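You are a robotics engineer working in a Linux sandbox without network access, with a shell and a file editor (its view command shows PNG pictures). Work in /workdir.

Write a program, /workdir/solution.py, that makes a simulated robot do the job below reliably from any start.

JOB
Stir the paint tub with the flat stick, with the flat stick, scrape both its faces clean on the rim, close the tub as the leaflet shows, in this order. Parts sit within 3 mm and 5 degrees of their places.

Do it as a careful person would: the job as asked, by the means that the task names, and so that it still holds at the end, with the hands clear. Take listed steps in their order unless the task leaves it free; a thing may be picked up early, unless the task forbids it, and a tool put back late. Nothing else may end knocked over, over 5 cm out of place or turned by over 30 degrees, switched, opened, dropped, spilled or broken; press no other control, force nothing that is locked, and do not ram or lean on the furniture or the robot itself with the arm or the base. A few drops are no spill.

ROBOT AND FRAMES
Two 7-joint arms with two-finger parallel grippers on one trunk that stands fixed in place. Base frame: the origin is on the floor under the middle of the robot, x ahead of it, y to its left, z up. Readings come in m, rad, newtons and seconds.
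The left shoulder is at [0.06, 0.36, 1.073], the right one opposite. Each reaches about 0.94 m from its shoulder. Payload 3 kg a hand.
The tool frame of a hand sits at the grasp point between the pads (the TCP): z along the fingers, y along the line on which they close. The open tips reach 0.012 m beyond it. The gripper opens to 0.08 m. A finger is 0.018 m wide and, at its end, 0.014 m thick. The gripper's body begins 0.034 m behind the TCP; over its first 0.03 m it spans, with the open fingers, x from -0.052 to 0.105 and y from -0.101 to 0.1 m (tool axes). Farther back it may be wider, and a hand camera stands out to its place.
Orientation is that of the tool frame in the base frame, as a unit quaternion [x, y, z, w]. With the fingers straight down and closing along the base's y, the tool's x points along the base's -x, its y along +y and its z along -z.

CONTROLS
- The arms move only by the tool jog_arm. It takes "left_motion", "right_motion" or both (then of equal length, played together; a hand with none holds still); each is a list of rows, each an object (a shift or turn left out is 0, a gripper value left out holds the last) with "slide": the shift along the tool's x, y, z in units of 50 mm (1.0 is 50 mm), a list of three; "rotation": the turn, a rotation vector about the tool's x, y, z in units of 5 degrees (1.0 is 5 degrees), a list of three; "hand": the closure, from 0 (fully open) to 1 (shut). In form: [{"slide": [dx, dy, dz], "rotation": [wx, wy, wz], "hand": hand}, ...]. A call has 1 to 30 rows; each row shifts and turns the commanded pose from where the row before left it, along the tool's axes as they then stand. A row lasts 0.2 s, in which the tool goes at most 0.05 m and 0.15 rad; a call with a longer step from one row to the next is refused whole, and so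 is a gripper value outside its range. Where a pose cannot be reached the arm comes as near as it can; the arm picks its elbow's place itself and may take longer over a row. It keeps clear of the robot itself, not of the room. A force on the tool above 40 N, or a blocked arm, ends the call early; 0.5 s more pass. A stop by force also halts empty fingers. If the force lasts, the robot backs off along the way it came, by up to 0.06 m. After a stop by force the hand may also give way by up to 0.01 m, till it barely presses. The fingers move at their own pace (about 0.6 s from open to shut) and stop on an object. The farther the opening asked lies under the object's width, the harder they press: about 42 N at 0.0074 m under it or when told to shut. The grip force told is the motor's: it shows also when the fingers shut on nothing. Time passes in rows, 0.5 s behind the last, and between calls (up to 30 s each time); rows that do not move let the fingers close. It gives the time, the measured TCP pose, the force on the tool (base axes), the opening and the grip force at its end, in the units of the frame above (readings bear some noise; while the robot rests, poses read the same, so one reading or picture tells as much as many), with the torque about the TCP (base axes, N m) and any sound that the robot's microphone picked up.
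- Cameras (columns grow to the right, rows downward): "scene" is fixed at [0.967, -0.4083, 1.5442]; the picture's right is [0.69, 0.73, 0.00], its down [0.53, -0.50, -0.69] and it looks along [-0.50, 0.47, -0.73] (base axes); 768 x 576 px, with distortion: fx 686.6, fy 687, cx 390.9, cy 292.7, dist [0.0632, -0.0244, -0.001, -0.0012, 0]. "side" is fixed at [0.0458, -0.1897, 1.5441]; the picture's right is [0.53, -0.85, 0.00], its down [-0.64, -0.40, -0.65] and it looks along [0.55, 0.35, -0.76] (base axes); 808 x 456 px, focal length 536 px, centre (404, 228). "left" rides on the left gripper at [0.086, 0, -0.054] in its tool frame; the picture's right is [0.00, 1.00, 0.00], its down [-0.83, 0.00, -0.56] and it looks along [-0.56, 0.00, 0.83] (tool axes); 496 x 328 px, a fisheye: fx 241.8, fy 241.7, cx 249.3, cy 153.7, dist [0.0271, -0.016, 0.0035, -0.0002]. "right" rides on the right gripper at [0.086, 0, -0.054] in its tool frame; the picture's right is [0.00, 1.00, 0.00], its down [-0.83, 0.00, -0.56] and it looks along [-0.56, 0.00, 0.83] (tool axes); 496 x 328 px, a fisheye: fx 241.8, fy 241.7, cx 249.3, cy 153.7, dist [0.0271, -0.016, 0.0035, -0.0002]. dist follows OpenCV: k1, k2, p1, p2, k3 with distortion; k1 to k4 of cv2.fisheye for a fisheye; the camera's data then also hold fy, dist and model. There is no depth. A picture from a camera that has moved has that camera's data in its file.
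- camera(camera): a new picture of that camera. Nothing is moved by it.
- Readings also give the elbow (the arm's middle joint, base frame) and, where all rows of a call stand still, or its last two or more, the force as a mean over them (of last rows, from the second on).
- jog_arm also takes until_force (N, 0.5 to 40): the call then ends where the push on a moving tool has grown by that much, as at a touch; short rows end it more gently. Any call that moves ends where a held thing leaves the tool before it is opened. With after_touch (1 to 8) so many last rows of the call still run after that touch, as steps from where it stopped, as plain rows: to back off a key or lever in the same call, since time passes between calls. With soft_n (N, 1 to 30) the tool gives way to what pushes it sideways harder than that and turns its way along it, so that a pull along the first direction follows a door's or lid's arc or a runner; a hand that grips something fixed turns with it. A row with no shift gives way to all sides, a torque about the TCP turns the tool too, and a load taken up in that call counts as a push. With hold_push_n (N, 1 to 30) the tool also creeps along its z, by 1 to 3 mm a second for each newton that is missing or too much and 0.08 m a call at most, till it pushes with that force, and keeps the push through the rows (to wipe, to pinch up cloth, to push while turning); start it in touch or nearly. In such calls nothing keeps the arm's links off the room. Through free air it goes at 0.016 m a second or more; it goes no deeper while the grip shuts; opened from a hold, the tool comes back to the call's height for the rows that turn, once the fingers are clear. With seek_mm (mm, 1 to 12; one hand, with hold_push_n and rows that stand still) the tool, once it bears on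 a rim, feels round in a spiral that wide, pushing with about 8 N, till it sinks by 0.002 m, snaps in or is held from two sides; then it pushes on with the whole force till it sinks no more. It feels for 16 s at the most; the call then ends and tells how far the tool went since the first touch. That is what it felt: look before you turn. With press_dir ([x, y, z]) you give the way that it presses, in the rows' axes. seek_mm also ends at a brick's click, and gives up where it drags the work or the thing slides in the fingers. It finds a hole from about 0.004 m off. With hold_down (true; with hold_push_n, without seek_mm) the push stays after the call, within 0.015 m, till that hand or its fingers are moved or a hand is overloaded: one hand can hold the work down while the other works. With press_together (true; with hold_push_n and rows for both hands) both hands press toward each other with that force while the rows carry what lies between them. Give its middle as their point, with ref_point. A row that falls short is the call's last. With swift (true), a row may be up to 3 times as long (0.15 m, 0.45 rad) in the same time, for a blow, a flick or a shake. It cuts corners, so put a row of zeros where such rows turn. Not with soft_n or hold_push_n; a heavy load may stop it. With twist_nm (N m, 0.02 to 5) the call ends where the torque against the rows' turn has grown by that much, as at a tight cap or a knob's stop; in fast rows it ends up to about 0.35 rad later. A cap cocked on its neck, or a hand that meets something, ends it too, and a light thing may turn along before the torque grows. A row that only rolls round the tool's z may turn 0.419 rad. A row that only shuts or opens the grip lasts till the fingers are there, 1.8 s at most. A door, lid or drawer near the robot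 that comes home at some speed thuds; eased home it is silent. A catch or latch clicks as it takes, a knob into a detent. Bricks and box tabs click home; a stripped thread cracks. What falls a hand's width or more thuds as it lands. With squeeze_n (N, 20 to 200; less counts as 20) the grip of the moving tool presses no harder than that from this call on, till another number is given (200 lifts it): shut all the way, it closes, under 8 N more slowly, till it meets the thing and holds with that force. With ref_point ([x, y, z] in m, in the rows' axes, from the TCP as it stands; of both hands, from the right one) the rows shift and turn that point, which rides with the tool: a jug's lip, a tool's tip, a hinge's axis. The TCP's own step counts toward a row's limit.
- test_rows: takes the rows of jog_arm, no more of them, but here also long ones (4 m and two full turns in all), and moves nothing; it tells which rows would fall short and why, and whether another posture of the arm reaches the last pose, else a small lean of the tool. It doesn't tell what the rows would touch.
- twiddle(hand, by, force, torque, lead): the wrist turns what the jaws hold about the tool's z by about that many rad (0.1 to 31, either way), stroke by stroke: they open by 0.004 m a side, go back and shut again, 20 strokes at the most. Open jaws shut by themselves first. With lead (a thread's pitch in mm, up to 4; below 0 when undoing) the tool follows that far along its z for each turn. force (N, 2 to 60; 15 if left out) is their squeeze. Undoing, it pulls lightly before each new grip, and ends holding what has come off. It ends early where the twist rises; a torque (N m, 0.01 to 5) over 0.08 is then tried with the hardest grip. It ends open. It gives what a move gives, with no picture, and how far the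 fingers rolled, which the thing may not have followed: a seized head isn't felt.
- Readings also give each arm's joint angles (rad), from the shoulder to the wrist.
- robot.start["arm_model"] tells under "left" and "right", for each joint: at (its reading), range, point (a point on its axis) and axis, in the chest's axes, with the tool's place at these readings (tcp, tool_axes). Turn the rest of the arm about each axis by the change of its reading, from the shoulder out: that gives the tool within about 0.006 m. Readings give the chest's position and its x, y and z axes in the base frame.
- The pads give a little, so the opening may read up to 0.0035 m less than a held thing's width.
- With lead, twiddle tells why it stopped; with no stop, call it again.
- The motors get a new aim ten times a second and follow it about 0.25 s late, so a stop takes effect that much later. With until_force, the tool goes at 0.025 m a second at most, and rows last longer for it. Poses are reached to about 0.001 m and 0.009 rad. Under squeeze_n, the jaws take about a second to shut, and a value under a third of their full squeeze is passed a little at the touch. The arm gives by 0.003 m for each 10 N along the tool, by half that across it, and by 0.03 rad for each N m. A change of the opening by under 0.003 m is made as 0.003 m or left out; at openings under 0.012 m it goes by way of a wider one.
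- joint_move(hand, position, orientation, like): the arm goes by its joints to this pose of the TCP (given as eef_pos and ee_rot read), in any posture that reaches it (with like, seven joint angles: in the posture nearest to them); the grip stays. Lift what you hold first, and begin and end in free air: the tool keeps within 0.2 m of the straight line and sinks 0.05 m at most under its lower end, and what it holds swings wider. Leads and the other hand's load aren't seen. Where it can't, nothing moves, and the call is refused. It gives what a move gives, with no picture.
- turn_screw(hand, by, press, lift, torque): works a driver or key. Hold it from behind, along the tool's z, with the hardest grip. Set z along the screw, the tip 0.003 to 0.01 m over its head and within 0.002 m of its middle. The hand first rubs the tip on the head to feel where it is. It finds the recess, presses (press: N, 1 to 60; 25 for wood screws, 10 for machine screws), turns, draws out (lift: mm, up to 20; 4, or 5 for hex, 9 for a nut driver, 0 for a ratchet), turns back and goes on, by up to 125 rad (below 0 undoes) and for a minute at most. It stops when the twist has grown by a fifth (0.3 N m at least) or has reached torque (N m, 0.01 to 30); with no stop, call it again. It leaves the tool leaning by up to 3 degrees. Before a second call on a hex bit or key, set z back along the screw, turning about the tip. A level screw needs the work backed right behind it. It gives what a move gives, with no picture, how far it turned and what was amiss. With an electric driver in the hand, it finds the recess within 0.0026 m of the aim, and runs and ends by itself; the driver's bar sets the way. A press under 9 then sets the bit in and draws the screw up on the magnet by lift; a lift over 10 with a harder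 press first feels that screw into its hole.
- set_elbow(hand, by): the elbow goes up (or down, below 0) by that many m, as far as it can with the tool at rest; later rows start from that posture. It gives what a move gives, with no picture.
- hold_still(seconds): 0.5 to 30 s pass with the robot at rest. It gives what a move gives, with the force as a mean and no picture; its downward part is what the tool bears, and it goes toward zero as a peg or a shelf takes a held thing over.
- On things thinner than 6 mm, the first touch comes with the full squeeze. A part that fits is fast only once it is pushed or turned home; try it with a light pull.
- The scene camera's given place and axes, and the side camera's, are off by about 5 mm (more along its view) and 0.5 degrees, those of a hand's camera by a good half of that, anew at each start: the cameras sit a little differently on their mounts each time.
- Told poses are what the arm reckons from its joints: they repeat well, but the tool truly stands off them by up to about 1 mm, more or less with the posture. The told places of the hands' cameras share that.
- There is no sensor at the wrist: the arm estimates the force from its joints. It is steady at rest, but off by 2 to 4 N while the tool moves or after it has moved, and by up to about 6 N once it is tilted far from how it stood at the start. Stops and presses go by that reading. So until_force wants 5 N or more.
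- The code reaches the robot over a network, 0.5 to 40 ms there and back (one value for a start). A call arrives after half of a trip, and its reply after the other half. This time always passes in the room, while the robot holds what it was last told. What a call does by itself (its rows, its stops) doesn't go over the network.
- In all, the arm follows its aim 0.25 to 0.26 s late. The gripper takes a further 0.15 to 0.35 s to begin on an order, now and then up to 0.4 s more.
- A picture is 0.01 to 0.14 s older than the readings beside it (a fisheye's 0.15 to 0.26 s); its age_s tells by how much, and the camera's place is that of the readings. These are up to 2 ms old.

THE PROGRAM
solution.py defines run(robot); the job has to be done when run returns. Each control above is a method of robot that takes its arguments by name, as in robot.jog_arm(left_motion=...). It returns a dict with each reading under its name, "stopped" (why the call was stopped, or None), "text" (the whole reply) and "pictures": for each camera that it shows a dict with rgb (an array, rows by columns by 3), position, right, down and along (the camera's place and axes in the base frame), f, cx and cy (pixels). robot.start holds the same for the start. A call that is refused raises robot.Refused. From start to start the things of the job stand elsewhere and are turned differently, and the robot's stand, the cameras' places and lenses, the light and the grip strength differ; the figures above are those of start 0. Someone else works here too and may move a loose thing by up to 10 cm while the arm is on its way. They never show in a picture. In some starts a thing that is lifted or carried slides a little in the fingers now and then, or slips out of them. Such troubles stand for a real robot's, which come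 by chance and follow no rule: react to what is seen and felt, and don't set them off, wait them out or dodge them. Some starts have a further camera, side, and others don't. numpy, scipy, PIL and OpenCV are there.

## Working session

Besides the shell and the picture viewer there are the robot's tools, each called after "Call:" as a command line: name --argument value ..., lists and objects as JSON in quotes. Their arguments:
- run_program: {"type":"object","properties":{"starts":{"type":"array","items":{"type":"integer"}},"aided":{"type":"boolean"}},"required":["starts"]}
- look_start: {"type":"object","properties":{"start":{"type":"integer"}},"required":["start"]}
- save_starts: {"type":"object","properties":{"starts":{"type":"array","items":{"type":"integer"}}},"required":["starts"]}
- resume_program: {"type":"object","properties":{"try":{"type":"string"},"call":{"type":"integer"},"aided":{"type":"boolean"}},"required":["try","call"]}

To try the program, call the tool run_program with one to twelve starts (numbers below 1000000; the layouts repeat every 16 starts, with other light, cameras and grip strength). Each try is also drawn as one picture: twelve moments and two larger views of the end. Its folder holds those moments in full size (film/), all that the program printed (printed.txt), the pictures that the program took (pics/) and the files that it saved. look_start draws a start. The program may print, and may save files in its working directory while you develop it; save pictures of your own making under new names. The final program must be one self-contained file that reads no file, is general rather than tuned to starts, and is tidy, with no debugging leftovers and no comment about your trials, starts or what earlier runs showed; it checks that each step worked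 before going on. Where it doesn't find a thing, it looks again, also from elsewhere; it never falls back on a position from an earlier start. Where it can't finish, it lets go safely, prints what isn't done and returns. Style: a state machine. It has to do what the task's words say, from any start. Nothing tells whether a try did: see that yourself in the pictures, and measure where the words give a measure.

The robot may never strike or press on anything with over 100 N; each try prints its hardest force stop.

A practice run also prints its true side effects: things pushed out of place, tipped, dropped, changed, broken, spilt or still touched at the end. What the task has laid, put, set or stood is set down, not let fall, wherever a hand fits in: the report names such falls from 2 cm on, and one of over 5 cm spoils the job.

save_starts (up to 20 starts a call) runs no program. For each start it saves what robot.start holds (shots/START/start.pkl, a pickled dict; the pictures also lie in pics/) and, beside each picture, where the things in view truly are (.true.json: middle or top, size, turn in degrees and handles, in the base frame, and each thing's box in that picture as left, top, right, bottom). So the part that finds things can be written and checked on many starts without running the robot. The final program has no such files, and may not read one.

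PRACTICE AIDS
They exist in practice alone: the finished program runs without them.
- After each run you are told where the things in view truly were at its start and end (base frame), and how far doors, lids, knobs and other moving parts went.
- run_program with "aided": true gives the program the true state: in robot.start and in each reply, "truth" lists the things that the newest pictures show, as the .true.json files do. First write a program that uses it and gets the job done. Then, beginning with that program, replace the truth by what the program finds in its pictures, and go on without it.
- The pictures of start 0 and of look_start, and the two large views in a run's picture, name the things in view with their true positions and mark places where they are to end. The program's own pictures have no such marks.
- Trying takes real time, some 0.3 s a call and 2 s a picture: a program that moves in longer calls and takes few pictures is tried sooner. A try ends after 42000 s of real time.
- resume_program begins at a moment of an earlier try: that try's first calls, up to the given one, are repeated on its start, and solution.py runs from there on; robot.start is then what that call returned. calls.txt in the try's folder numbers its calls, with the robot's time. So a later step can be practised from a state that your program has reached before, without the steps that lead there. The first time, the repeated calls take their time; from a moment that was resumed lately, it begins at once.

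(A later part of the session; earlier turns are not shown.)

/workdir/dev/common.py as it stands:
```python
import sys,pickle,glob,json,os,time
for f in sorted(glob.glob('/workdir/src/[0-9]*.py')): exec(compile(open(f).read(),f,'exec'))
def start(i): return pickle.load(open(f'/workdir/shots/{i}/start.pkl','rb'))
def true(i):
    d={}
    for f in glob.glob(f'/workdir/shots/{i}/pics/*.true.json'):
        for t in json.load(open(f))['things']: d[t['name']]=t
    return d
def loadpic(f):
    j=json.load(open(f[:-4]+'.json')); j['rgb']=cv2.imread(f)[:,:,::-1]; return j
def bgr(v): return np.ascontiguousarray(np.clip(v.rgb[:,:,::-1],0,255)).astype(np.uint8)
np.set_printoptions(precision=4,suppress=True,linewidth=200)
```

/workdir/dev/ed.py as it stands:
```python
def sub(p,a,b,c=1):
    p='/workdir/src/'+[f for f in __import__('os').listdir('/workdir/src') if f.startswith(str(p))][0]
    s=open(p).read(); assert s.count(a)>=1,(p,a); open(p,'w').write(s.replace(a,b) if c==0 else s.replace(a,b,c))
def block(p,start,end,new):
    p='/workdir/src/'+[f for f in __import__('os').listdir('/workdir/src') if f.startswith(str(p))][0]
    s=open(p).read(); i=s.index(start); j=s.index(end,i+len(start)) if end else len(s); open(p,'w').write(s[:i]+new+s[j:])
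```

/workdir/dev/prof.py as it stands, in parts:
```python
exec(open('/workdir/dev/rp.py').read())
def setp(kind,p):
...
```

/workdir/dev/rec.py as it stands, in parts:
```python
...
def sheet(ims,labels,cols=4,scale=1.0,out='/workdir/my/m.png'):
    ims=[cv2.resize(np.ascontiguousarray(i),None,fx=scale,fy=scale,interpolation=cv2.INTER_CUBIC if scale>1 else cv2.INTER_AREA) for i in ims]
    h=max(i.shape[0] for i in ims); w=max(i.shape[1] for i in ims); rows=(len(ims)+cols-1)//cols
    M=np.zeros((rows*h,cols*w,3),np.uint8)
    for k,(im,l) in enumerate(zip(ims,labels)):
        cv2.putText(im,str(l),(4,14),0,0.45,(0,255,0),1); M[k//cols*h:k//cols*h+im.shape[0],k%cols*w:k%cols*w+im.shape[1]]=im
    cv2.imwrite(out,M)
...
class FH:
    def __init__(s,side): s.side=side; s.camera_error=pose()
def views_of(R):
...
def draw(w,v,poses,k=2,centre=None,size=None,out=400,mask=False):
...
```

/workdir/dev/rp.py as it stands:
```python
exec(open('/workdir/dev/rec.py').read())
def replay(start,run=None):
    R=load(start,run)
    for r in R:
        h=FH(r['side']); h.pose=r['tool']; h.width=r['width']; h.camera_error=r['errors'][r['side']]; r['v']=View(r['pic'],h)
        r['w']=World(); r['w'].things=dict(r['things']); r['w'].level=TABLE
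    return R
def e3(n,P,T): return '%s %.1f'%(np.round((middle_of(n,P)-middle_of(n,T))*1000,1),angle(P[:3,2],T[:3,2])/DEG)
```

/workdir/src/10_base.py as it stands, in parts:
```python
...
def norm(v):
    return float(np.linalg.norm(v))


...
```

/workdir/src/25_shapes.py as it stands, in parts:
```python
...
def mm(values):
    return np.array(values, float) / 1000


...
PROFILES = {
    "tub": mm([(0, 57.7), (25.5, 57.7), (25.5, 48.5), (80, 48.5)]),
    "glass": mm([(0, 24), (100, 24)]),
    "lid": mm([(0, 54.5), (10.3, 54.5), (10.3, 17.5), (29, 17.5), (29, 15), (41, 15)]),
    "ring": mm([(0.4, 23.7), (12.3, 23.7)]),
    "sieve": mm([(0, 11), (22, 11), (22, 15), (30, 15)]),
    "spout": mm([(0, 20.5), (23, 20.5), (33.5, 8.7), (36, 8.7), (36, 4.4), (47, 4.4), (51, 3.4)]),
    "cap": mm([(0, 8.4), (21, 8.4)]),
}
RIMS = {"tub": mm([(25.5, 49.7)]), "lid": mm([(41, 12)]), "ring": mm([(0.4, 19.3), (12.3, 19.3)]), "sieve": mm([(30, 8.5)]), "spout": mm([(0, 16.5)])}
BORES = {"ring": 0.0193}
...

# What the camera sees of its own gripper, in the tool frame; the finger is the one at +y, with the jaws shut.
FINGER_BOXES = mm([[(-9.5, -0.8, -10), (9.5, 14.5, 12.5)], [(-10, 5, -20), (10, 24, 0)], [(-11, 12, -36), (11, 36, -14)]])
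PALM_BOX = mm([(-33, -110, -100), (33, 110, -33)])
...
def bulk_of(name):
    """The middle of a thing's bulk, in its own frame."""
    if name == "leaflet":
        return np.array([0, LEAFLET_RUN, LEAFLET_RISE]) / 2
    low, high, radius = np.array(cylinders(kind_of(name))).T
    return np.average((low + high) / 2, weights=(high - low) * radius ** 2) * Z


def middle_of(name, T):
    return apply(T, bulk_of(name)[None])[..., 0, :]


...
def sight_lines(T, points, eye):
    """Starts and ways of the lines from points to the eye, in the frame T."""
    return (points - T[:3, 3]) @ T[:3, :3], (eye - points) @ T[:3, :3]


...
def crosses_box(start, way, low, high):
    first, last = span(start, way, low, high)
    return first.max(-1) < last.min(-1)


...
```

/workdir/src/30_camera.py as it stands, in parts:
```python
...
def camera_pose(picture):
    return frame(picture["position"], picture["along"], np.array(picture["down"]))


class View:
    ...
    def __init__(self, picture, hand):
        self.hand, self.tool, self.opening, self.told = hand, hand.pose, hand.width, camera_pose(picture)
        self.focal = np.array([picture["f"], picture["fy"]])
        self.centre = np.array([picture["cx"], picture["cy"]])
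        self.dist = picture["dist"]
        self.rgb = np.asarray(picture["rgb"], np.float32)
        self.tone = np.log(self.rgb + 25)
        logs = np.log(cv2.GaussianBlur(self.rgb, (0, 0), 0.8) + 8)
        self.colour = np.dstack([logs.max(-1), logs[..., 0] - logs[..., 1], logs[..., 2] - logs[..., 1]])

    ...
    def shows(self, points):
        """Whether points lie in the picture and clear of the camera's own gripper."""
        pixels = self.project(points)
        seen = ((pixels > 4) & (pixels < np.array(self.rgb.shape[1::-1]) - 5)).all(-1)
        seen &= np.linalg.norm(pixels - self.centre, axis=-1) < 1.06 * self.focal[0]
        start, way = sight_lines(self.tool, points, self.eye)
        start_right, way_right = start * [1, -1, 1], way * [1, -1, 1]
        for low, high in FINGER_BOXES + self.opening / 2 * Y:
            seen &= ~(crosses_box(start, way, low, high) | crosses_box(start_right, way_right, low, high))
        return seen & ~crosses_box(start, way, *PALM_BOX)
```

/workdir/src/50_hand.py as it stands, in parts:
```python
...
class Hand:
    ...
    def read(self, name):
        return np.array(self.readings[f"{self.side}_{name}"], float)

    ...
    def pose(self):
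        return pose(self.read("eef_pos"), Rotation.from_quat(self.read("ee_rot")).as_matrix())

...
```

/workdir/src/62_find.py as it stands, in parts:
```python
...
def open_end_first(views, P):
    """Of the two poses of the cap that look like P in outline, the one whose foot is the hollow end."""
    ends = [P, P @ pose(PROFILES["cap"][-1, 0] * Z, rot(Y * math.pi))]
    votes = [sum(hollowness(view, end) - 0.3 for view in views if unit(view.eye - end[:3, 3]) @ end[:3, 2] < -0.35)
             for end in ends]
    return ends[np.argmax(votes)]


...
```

```bash
cd /workdir && python - <<'E'
exec(open('/workdir/dev/ed.py').read())
sub(25,'"lid": mm([(0, 54.5), (10.3, 54.5), (10.3, 17.5), (29, 17.5), (29, 15), (41, 15)])','"lid": mm([(0.3, 54.6), (10.4, 54.6), (10.4, 17.7), (29.1, 17.7), (29.1, 15), (40.7, 15)])')
sub(25,'mm([(41, 12)])','mm([(40.7, 12)])')
sub(25,'mm([(0.4, 23.7), (12.3, 23.7)])','mm([(0.5, 23.9), (12.5, 23.9)])'); sub(25,'mm([(0.4, 19.3), (12.3, 19.3)])','mm([(0.5, 19.4), (12.5, 19.4)])'); sub(25,'0.0193}','0.0194}')
sub(25,'mm([(0, 11), (22, 11), (22, 15), (30, 15)])','mm([(1.5, 10.6), (21.7, 11), (21.7, 14.65), (29.6, 14.65)])'); sub(25,'mm([(30, 8.5)])','mm([(29.6, 8.25)])')
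sub(25,'mm([(0, 20.5), (23, 20.5), (33.5, 8.7), (36, 8.7), (36, 4.4), (47, 4.4), (51, 3.4)])','mm([(0.2, 20.25), (23.1, 20.25), (32.8, 8.85), (35.9, 8.85), (35.9, 4.4), (46.8, 4.4), (50.8, 3.1)])')
sub(25,', "spout": mm([(0, 16.5)])','')
sub(25,'"cap": mm([(0, 8.4), (21, 8.4)])','"cap": mm([(0.4, 8.15), (20.4, 8.1)])')
sub(62,'pose(PROFILES["cap"][-1, 0] * Z,','pose(2 * bulk_of("cap"),')
sub(25,'(-9.5, -0.8, -10)','(-9.5, 1.2, -10)')
sub(30,'''        self.hand, self.tool, self.opening, self.told = hand, hand.pose, hand.width, camera_pose(picture)
''','''        self.hand, self.told = hand, camera_pose(picture)
        self.grippers = [(each.pose, each.width) for each in (hand, hand.other) if each is hand or each.load]
''')
block(30,'''        start, way = sight_lines(self.tool''',None,'''        for tool, opening in self.grippers:
            start, way = sight_lines(tool, points, self.eye)
            seen &= ~crosses_box(start, way, *PALM_BOX)
            for side, (low, high) in itertools.product(([1, 1, 1], [1, -1, 1]), FINGER_BOXES + opening / 2 * Y):
                seen &= ~crosses_box(start * side, way * side, low, high)
        return seen
''')
sub(30,"clear of the camera's own gripper","clear of the grippers")
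sub(25,"What the camera sees of its own gripper","What a camera sees of a gripper")
s=open('/workdir/dev/rec.py').read().replace("s.camera_error=pose()","s.camera_error=pose(); s.load=None; s.other=s if 0 else type('O',(),dict(load=None))()")
open('/workdir/dev/rec.py','w').write(s)
s=open('/workdir/dev/rp.py').read().replace("r['v']=View","\n        if r['load'] and norm(r['holder']-r['tool'])>0.01: h.other=type('O',(),dict(load=r['load'],pose=r['holder'],width=0.002))()\n        r['v']=View").replace("; \n","\n")
open('/workdir/dev/rp.py','w').write(s)
E
cat > /tmp/c.py <<'E'
exec(open('/workdir/dev/rp.py').read())
R=replay(53,20); ims=[]; n='cap'
for i in (119,120,124,125):
    r=R[i]; T=R[126]['things'][n]; ims.append(draw(r['w'],r['v'],{n:T},centre=middle_of(n,T),size=0.025,out=380))
R=replay(51,20); n='spout'
for i in (85,86,87,88):
    r=R[i]; T=R[87]['things'][n]; ims.append(draw(r['w'],r['v'],{n:T},centre=middle_of(n,T),size=0.045,out=380))
sheet(ims,['']*8,4)
E
python /tmp/c.py
```

```text
(no output)
```

View /workdir/my/m.png

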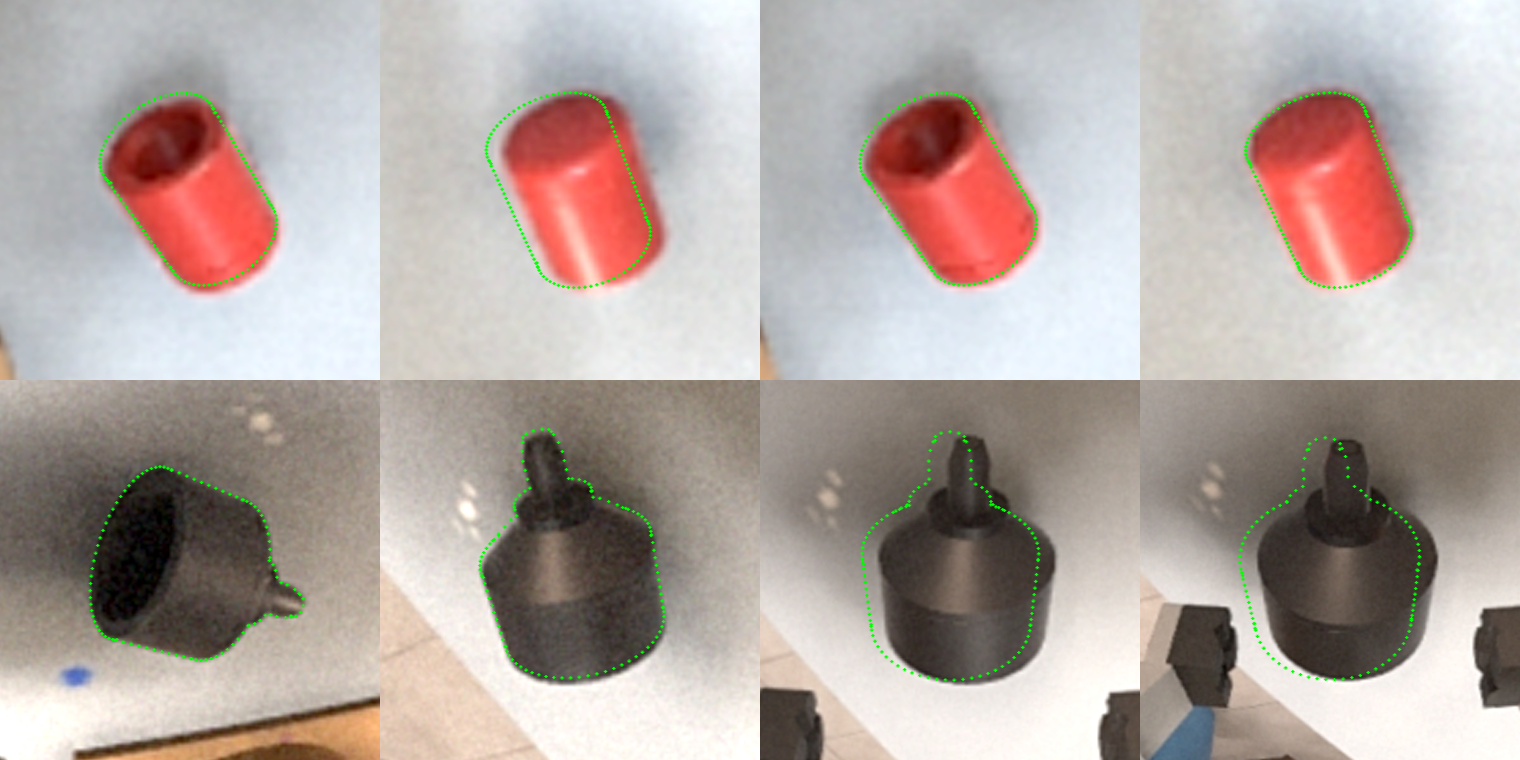

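```bash
cd /workdir; wc -l src/*; cat src/10_base.py src/20_arm.py src/25_shapes.py src/30_camera.py
```

```text
  101 src/10_base.py
  114 src/20_arm.py
  203 src/25_shapes.py
   61 src/30_camera.py
   59 src/40_world.py
  234 src/50_hand.py
  109 src/60_fit.py
  154 src/62_find.py
  228 src/65_sight.py
  233 src/70_plan.py
  338 src/80_job.py
 1834 total
import contextlib
import functools
import itertools
import math
from collections import namedtuple

import cv2
import numpy as np
from scipy import ndimage
from scipy.optimize import least_squares
from scipy.spatial.transform import Rotation

# ---------------------------------------------------------------- geometry

X, Y, Z = np.eye(3)
DEG = math.pi / 180


def unit(v):
    v = np.asarray(v, float)
    return v / np.maximum(np.linalg.norm(v, axis=-1, keepdims=True), 1e-12)


def norm(v):
    return float(np.linalg.norm(v))


def rot(v):
    return Rotation.from_rotvec(np.reshape(v, (-1, 3))).as_matrix().reshape(np.shape(v) + (3,))


def rotvec(R):
    return Rotation.from_matrix(R).as_rotvec()


def angle(a, b):
    return math.acos(np.clip(unit(a) @ unit(b), -1, 1))


def heading(a):
    return np.stack([np.cos(a), np.sin(a), np.zeros_like(a)], -1)


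def pose(p=(0, 0, 0), R=np.eye(3)):
    T = np.zeros(np.broadcast_shapes(np.shape(p)[:-1], np.shape(R)[:-2]) + (4, 4))
    T[..., :3, :3], T[..., :3, 3], T[..., 3, 3] = R, p, 1
    return T


def frame(p, z, y=None):
    """The pose at p with this z axis and a y axis as near to y as may be."""
    z = unit(z)
    if y is None:
        y = Y if abs(z[1]) < 0.9 else X
    y = unit(y - z * (y @ z))
    return pose(p, np.column_stack([np.cross(y, z), y, z]))


def spin(v):
    return pose(R=rot(v))


def shifted(T, d):
    T = T.copy()
    T[..., :3, 3] += d
    return T


def inv(T):
    return np.linalg.inv(T)


def apply(T, points):
    return points @ np.swapaxes(T[..., :3, :3], -1, -2) + T[..., None, :3, 3]


def between(A, B, s):
    """The pose at the fraction s of the straight way from A to B."""
    turn = rotvec(A[:3, :3].T @ B[:3, :3])
    return pose(A[:3, 3] + s * (B[:3, 3] - A[:3, 3]), A[:3, :3] @ rot(turn * s))


def apart(A, B):
    """Distance and angle between two poses."""
    return norm(B[:3, 3] - A[:3, 3]), norm(rotvec(A[:3, :3].T @ B[:3, :3]))


def divide(way, step, turn):
    """The poses after the first along a polyline of poses, at most step and turn apart."""
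    out = []
    for A, B in zip(way, way[1:]):
        d, a = apart(A, B)
        n = max(1, math.ceil(max(d / step, a / turn)))
        out += [between(A, B, (i + 1) / n) for i in range(n)]
    return out


class Trouble(Exception):
    """A step did not work out; the state machine looks again and retries."""


# ---------------------------------------------------------------- arm model

def balls(xs, ys, zs, r):
    return np.array([[x, y, z, r] for x in xs for y in ys for z in zs])


HAND_BALLS = np.vstack([
    balls([-0.016, 0.016], np.linspace(-0.086, 0.086, 9), [-0.05, -0.072], 0.016),
    balls([0], np.linspace(-0.072, 0.072, 5), [-0.1, -0.125], 0.034),
    balls([-0.044], [-0.012, 0.012], [-0.042, -0.06, -0.078], 0.009),
    balls([0.088], [0], [-0.054], 0.022),
    balls([0.075], [0], [-0.08], 0.02),
    balls([0.055], [0], [-0.105], 0.02),
    balls([0], [0], [-0.15, -0.185, -0.215, -0.24], 0.053),
])


FINGER_BALLS = np.vstack([balls([-0.006, 0.006], [0.003, 0.011], [0.009, 0.001], 0.003),
                          balls([0], [0.012], [-0.008], 0.011), balls([0], [0.022], [-0.024], 0.013)])


def finger_balls(opening):
    """Balls that cover both fingers at this opening (or each of these), in the tool frame."""
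    one = FINGER_BALLS + np.asarray(opening)[..., None, None] * [0, 0.5, 0, 0]
    return np.concatenate([one, one * [1, -1, 1, 1]], -2)


def place_balls(T, local):
    centres = apply(T, local[..., :3])
    return np.concatenate([centres, np.broadcast_to(local[..., 3:], centres.shape[:-1] + (1,))], -1)


class Arm:
    """Forward and inverse kinematics of one arm, for many postures at once."""

    def __init__(self, model, chest):
        self.zero = np.array(model["at"])
        self.low, self.high = np.array(model["range"]).T
        self.points = np.array(model["point"]) + chest
        self.axes = unit(model["axis"])
        x, y, z = model["tool_axes"]
        self.tool = frame(np.array(model["tcp"]) + chest, np.array(z), np.array(y))
        self.cross = np.array([np.cross(np.eye(3), a) for a in self.axes])
        self.shoulder, _, upper, elbow, wrist = self.points[:5]
        back = self.axes[4] * np.sign(self.axes[4] @ (elbow - wrist))
        hinge, side = self.axes[3], self.axes[5]
        self.link_balls = [
            (2, np.array([[*(self.shoulder + s * (upper - self.shoulder)), 0.07] for s in (0.3, 0.6, 0.9)]
                         + [[*(elbow + s * hinge), 0.062] for s in (-0.055, 0.055)])),
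            (4, np.array([[*(wrist + s * back), 0.06] for s in (0, 0.17, 0.24, 0.31)]
                         + [[*(wrist + s * back + t * side), 0.052]
                            for s in (0, 0.06, 0.12) for t in (-0.075, 0.075)]))]

    def links(self, q):
        d = np.atleast_2d(q) - self.zero
        T, out = np.eye(4), []
        for i, K in enumerate(self.cross):
            J = np.tile(np.eye(4), (len(d), 1, 1))
            J[:, :3, :3] += np.sin(d[:, i, None, None]) * K + (1 - np.cos(d[:, i, None, None])) * (K @ K)
            J[:, :3, 3] = self.points[i] - J[:, :3, :3] @ self.points[i]
            T = T @ J
            out.append(T)
        return out

    def forward(self, q):
        return self.links(q)[-1] @ self.tool

    def arm_balls(self, q):
        links = self.links(q)
        return np.concatenate([place_balls(links[i], b) for i, b in self.link_balls], 1)

    def solve(self, goals, seeds, rounds=30):
        """Damped least squares from the seeds. Gives the postures and which of them reach."""
        q = np.array(seeds, float)
        for k in range(rounds + 1):
            links = self.links(q)
            T = links[-1] @ self.tool
            error = np.hstack([goals[:, :3, 3] - T[:, :3, 3],
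                               0.3 * rotvec(goals[:, :3, :3] @ np.swapaxes(T[:, :3, :3], 1, 2))])
            size = np.linalg.norm(error, axis=1)
            if k == rounds or size.max() < 1e-4:
                return q, size < 5e-4
            J = np.empty((len(q), 6, 7))
            for i, L in enumerate(links):
                axis = L[:, :3, :3] @ self.axes[i]
                point = L[:, :3, :3] @ self.points[i] + L[:, :3, 3]
                J[:, :3, i], J[:, 3:, i] = np.cross(axis, T[:, :3, 3] - point), 0.3 * axis
            Jt = np.swapaxes(J, 1, 2)
            damping = (1e-5 + 0.02 * size)[:, None, None] * np.eye(6)
            step = (Jt @ np.linalg.solve(J @ Jt + damping, error[..., None]))[..., 0]
            step /= np.maximum(1, np.abs(step).max(1, keepdims=True) / 0.5)
            q = np.clip(q + step, self.low, self.high)

    def seeds(self, goal):
        """Elbow-up postures that face the goal, with several swivels and turns of the wrist."""
        reach = goal[:3, 3] - 0.2 * goal[:3, 2] - self.shoulder
        sign = self.axes[0][2]
        base = sign * math.atan2(reach[1], reach[0])
        out = np.array([[base - 0.6 * s, 0.3, s, 1.7, 0, 1.1, 0] for s in (0, -0.7, 0.7)])
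        rolls = []
        for q, T in zip(out, self.forward(out)):
            x = T[:3, :3].T @ goal[:3, 0]
            roll = sign * math.atan2(x[1], x[0])
            rolls.append([[*q[:6], r] for r in (roll - 2 * math.pi, roll, roll + 2 * math.pi)
                          if self.low[6] - 0.7 < r < self.high[6] + 0.7])
        return np.clip(sum(rolls, []), self.low, self.high)

    def slack(self, q):
        """How far (rad) postures are from a joint's stop, a straight elbow or a straight wrist."""
        q = np.atleast_2d(q)
        stops = np.minimum(q - self.low, self.high - q).min(1)
        return np.minimum(stops, q[:, 3] - 0.55)


# ---------------------------------------------------------------- the shapes of things

TABLE = 0.74
TUB_FLOOR, TUB_HEIGHT, PAINT_LEVEL = 0.006, 0.08, 0.035
VESSELS = ("glass", "tub")
STICK_LENGTH, GLASS_FLOOR = 0.2, 0.012
LEAFLET_HALF, LEAFLET_RISE, LEAFLET_RUN, LEAFLET_DEPTH = 0.21, 0.265, 0.135, 0.195


def mm(values):
    return np.array(values, float) / 1000


# Round things, along their own z from the foot up: the corners (height, radius) of the outside, and other rims.
PROFILES = {
    "tub": mm([(0, 57.7), (25.5, 57.7), (25.5, 48.5), (80, 48.5)]),
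    "glass": mm([(0, 24), (100, 24)]),
    "lid": mm([(0.3, 54.6), (10.4, 54.6), (10.4, 17.7), (29.1, 17.7), (29.1, 15), (40.7, 15)]),
    "ring": mm([(0.5, 23.9), (12.5, 23.9)]),
    "sieve": mm([(1.5, 10.6), (21.7, 11), (21.7, 14.65), (29.6, 14.65)]),
    "spout": mm([(0.2, 20.25), (23.1, 20.25), (32.8, 8.85), (35.9, 8.85), (35.9, 4.4), (46.8, 4.4), (50.8, 3.1)]),
    "cap": mm([(0.4, 8.15), (20.4, 8.1)]),
}
RIMS = {"tub": mm([(25.5, 49.7)]), "lid": mm([(40.7, 12)]), "ring": mm([(0.5, 19.4), (12.5, 19.4)]), "sieve": mm([(29.6, 8.25)])}
BORES = {"ring": 0.0194}
PLAIN = ("ring", "spout", "cap")  # Of one dark colour, so that only their silhouettes show.

# Flat things: their plane in the thing's frame, the corners of the outline in it, and half the thickness.
SLABS = {
    "tub": (pose([0, 0, -TUB_FLOOR / 2]), mm([(-65, -65), (65, -65), (65, 65), (-65, 65)]), TUB_FLOOR / 2),
    "stick": (spin(X * 90 * DEG), mm([(-12.5, 8), (-9, 2), (-4, 0), (4, 0), (9, 2), (12.5, 8), (12.5, 190),
                                      (9, 197), (4, 200), (-4, 200), (-9, 197), (-12.5, 190)]), 0.001),
    "leaflet": (spin(X * math.atan2(LEAFLET_RISE, LEAFLET_RUN)),
                mm([(-210, 0), (210, 0), (210, 297), (-210, 297)]), 0.0005),
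}

# What a camera sees of a gripper, in the tool frame; the finger is the one at +y, with the jaws shut.
FINGER_BOXES = mm([[(-9.5, 1.2, -10), (9.5, 14.5, 12.5)], [(-10, 5, -20), (10, 24, 0)], [(-11, 12, -36), (11, 36, -14)]])
PALM_BOX = mm([(-33, -110, -100), (33, 110, -33)])

# How the parts can lie on the table: tilt of the axis and height of the foot. The first is the handiest.
RESTS = {
    "lid": [(0.0, 0.0)],
    "ring": [(0.0, 0.0)],
    "sieve": [(0.0, 0.0)],
    "spout": [(90 * DEG, 0.0205), (121 * DEG, 0.0295), (0.0, 0.0)],
    "cap": [(90 * DEG, 0.0084), (0.0, 0.0)],
}


def kind_of(name):
    return name.split()[-1]


def levelled(P):
    """The same pose of a round thing, turned about its axis so that its y axis is level."""
    return frame(P[:3, 3], P[:3, 2], np.cross(Z, P[:3, 2]) if abs(P[2, 2]) < 0.97 else Y)


def yaw_of(P):
    return math.atan2(-P[0, 1], P[1, 1])


@functools.cache
def cylinders(kind, pick=max):
    """Cylinders (from, to, radius) round a thing or, with pick=min, inside it."""
    if kind == "stick":
        return [(0.0, STICK_LENGTH, 0.0125)]
    out = [(-TUB_FLOOR, 0.0, 0.092)] if kind == "tub" and pick is max else []
    for a, b in zip(PROFILES[kind], PROFILES[kind][1:]):
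        if b[0] > a[0]:
            cuts = np.linspace(a, b, 2 + int(abs(b[1] - a[1]) / 0.004))
            out += [(p[0], q[0], pick(p[1], q[1])) for p, q in zip(cuts, cuts[1:])]
    return out


def bulk_of(name):
    """The middle of a thing's bulk, in its own frame."""
    if name == "leaflet":
        return np.array([0, LEAFLET_RUN, LEAFLET_RISE]) / 2
    low, high, radius = np.array(cylinders(kind_of(name))).T
    return np.average((low + high) / 2, weights=(high - low) * radius ** 2) * Z


def middle_of(name, T):
    return apply(T, bulk_of(name)[None])[..., 0, :]


def cover(name):
    """Balls that cover a thing, in its own frame."""
    out = []
    for low, high, radius in cylinders(kind_of(name)):
        r = min(radius, max(high - low, 0.006) / 2)
        around = [0 * X] if radius - r < 0.002 else [(radius - r) * heading(a * 30 * DEG) for a in range(12)]
        for z in np.linspace(low + r, high - r, math.ceil(max(high - low - 2 * r, 0) / (1.5 * r)) + 1):
            out += [[*(p + z * Z), r] for p in around]
    return np.array(out)


def distance_to(name, T, points):
    """Distance of points from the thing at T, below zero inside it."""
    local = (points - T[:3, 3]) @ T[:3, :3]
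    x, y, z = np.moveaxis(local, -1, 0)
    if name == "leaflet":
        front = (z * LEAFLET_RUN - y * LEAFLET_RISE) / math.hypot(LEAFLET_RUN, LEAFLET_RISE)
        return np.maximum.reduce([np.abs(x) - LEAFLET_HALF, front, z - LEAFLET_RISE, y - LEAFLET_DEPTH]) - 0.004
    gaps = []
    for low, high, radius in cylinders(kind_of(name)):
        a, b = np.hypot(x, y) - radius, np.maximum(low - z, z - high)
        gaps.append(np.hypot(np.maximum(a, 0), np.maximum(b, 0)) + np.minimum(np.maximum(a, b), 0))
    return np.minimum.reduce(gaps)


def sight_lines(T, points, eye):
    """Starts and ways of the lines from points to the eye, in the frame T."""
    return (points - T[:3, 3]) @ T[:3, :3], (eye - points) @ T[:3, :3]


def span(start, way, low, high):
    """The stretch (0 to 1) of lines in which a coordinate lies between low and high."""
    way = np.where(np.abs(way) < 1e-9, 1e-9, way)
    a, b = (low - start) / way, (high - start) / way
    return np.maximum(np.minimum(a, b), 0), np.minimum(np.maximum(a, b), 1)


def crosses_box(start, way, low, high):
    first, last = span(start, way, low, high)
    return first.max(-1) < last.min(-1)


def crosses_round(kind, start, way, margin):
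    def radius_at(t):
        return np.hypot(start[..., 0] + t * way[..., 0], start[..., 1] + t * way[..., 1])

    nearest = -(start[..., :2] * way[..., :2]).sum(-1) / np.maximum((way[..., :2] ** 2).sum(-1), 1e-12)
    hit = np.zeros(nearest.shape, bool)
    for low, high, radius in cylinders(kind, min):
        first, last = span(start[..., 2], way[..., 2], low - margin, high + margin)
        inside = (first < last) & (radius_at(np.clip(nearest, first, last)) < radius + margin)
        if kind in BORES:
            inside &= np.maximum(radius_at(first), radius_at(last)) > BORES[kind] - margin
        hit |= inside
    return hit


def hides(name, T, points, eye, margin):
    """Whether the thing at T, grown by the margin, stands between points and the eye."""
    kind = kind_of(name)
    if kind in PROFILES:
        return crosses_round(kind, *sight_lines(T, points, eye), margin)
    plane, corners, half = SLABS[kind]
    return crosses_box(*sight_lines(T @ plane, points, eye),
                       np.r_[corners.min(0), -half] - margin, np.r_[corners.max(0), half] + margin)


def round_lines(kind, eye, spacing):
    """Points and directions on the rims and on the flanks of a round thing, for each eye in its frame."""
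    profile = PROFILES[kind]
    closed = np.vstack([[0, 0], profile, [profile[-1, 0], 0]])
    ways = unit(np.diff(closed, axis=0))
    convex = ways[:-1, 1] * ways[1:, 0] - ways[:-1, 0] * ways[1:, 1] > 0.4
    for height, radius in [*profile[convex], *RIMS.get(kind, [])]:
        a = np.linspace(0, 2 * math.pi, max(round(2 * math.pi * radius / spacing), 8), endpoint=False)
        out = np.broadcast_to(heading(a), (len(eye), len(a), 3))
        yield radius * out + height * Z, np.cross(Z, out)
    for (h0, r0), (h1, r1) in zip(profile, profile[1:]):
        if h1 - h0 > 0.003:
            touch = (r0 - (eye[:, 2] - h0) * (r0 - r1) / (h1 - h0)) / np.maximum(np.hypot(eye[:, 0], eye[:, 1]), 1e-6)
            count = max(round((h1 - h0) / spacing), 1)
            s = ((np.arange(count) + 0.5) / count)[:, None]
            for side in (1, -1):
                out = heading(np.arctan2(eye[:, 1], eye[:, 0]) + side * np.arccos(np.clip(touch, -1, 1)))[:, None]
                along = ((r1 - r0) * out + (h1 - h0) * Z) * (np.abs(touch) < 1)[:, None, None]
                yield r0 * out + h0 * Z + s * along, along + 0 * s


def flat_lines(kind, eye, spacing):
    """Points and directions on the silhouette of a flat thing, for each eye in its frame."""
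    plane, corners, half = SLABS[kind]
    eye = apply(inv(plane), eye)
    corners = np.pad(corners, ((0, 0), (0, 1)))
    for a, b in zip(corners, np.roll(corners, -1, 0)):
        count = max(round(norm(b - a) / spacing), 1)
        edge_seen = (eye - a) @ np.cross(b - a, Z) > 0
        depth = half * np.sign(eye[:, 2]) * np.where(edge_seen, -1, 1)
        points = a + np.outer((np.arange(count) + 0.5) / count, b - a) + depth[:, None, None] * Z
        yield apply(plane, points), 0 * points + plane[:3, :3] @ (b - a)


def outline(name, poses, eye, spacing):
    """For each pose of a thing: points on its edges, their directions, and which of them it does not hide itself."""
    kind = kind_of(name)
    eye = apply(inv(poses), eye[None])[:, 0]
    lines = [*(round_lines(kind, eye, spacing) if kind in PROFILES else ()),
             *(flat_lines(kind, eye, spacing) if kind in SLABS else ())]
    points, tangents = (np.concatenate(parts, 1) for parts in zip(*lines))
    seen = tangents.any(-1)
    if kind in PROFILES:
        rays = eye[:, None] - points
        seen &= ~crosses_round(kind, points - rays * (kind in PLAIN), rays * (1 + (kind in PLAIN)), -0.0002)
    return apply(poses, points), tangents @ np.swapaxes(poses[:, :3, :3], 1, 2), seen


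# ---------------------------------------------------------------- the hands' cameras

def camera_pose(picture):
    return frame(picture["position"], picture["along"], np.array(picture["down"]))


class View:
    """One picture of a hand's fisheye camera. Its colour is brightness, redness and blueness, as logarithms."""

    def __init__(self, picture, hand):
        self.hand, self.told = hand, camera_pose(picture)
        self.grippers = [(each.pose, each.width) for each in (hand, hand.other) if each is hand or each.load]
        self.focal = np.array([picture["f"], picture["fy"]])
        self.centre = np.array([picture["cx"], picture["cy"]])
        self.dist = picture["dist"]
        self.rgb = np.asarray(picture["rgb"], np.float32)
        self.tone = np.log(self.rgb + 25)
        logs = np.log(cv2.GaussianBlur(self.rgb, (0, 0), 0.8) + 8)
        self.colour = np.dstack([logs.max(-1), logs[..., 0] - logs[..., 1], logs[..., 2] - logs[..., 1]])

    @property
    def pose(self):
        return self.told @ self.hand.camera_error

    @property
    def eye(self):
        return self.pose[:3, 3]

    def project(self, points):
        c = (points - self.eye) @ self.pose[:3, :3]
        r = np.maximum(np.hypot(c[..., 0], c[..., 1]), 1e-9)
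        t, k = np.minimum(np.arctan2(r, c[..., 2]), 1.5), self.dist
        bent = t * (1 + t ** 2 * (k[0] + t ** 2 * (k[1] + t ** 2 * (k[2] + t ** 2 * k[3]))))
        return c[..., :2] * (bent / r)[..., None] * self.focal + self.centre

    def sample(self, image, points):
        """The values of an image of this view where these points of the room are seen."""
        pixels = self.project(points).astype(np.float32).reshape(-1, 2)
        count = len(pixels)
        pixels = np.pad(pixels, ((0, -count % 1024), (0, 0))).reshape(-1, 1024, 2)
        values = cv2.remap(image, pixels, None, cv2.INTER_LINEAR, borderMode=cv2.BORDER_REPLICATE)
        return values.reshape(-1, *image.shape[2:])[:count].reshape(points.shape[:-1] + image.shape[2:])

    def pixel_steps(self, points, tangents):
        """Shifts in the room that move points of a line by one pixel across it and along it."""
        ray = points - self.eye
        size = np.linalg.norm(ray, axis=-1, keepdims=True) / self.focal[0]
        across = unit(np.cross(ray, tangents))
        return across * size, unit(np.cross(across, ray)) * size

    def shows(self, points):
        """Whether points lie in the picture and clear of the grippers."""
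        pixels = self.project(points)
        seen = ((pixels > 4) & (pixels < np.array(self.rgb.shape[1::-1]) - 5)).all(-1)
        seen &= np.linalg.norm(pixels - self.centre, axis=-1) < 1.06 * self.focal[0]
        for tool, opening in self.grippers:
            start, way = sight_lines(tool, points, self.eye)
            seen &= ~crosses_box(start, way, *PALM_BOX)
            for side, (low, high) in itertools.product(([1, 1, 1], [1, -1, 1]), FINGER_BOXES + opening / 2 * Y):
                seen &= ~crosses_box(start * side, way * side, low, high)
        return seen
```

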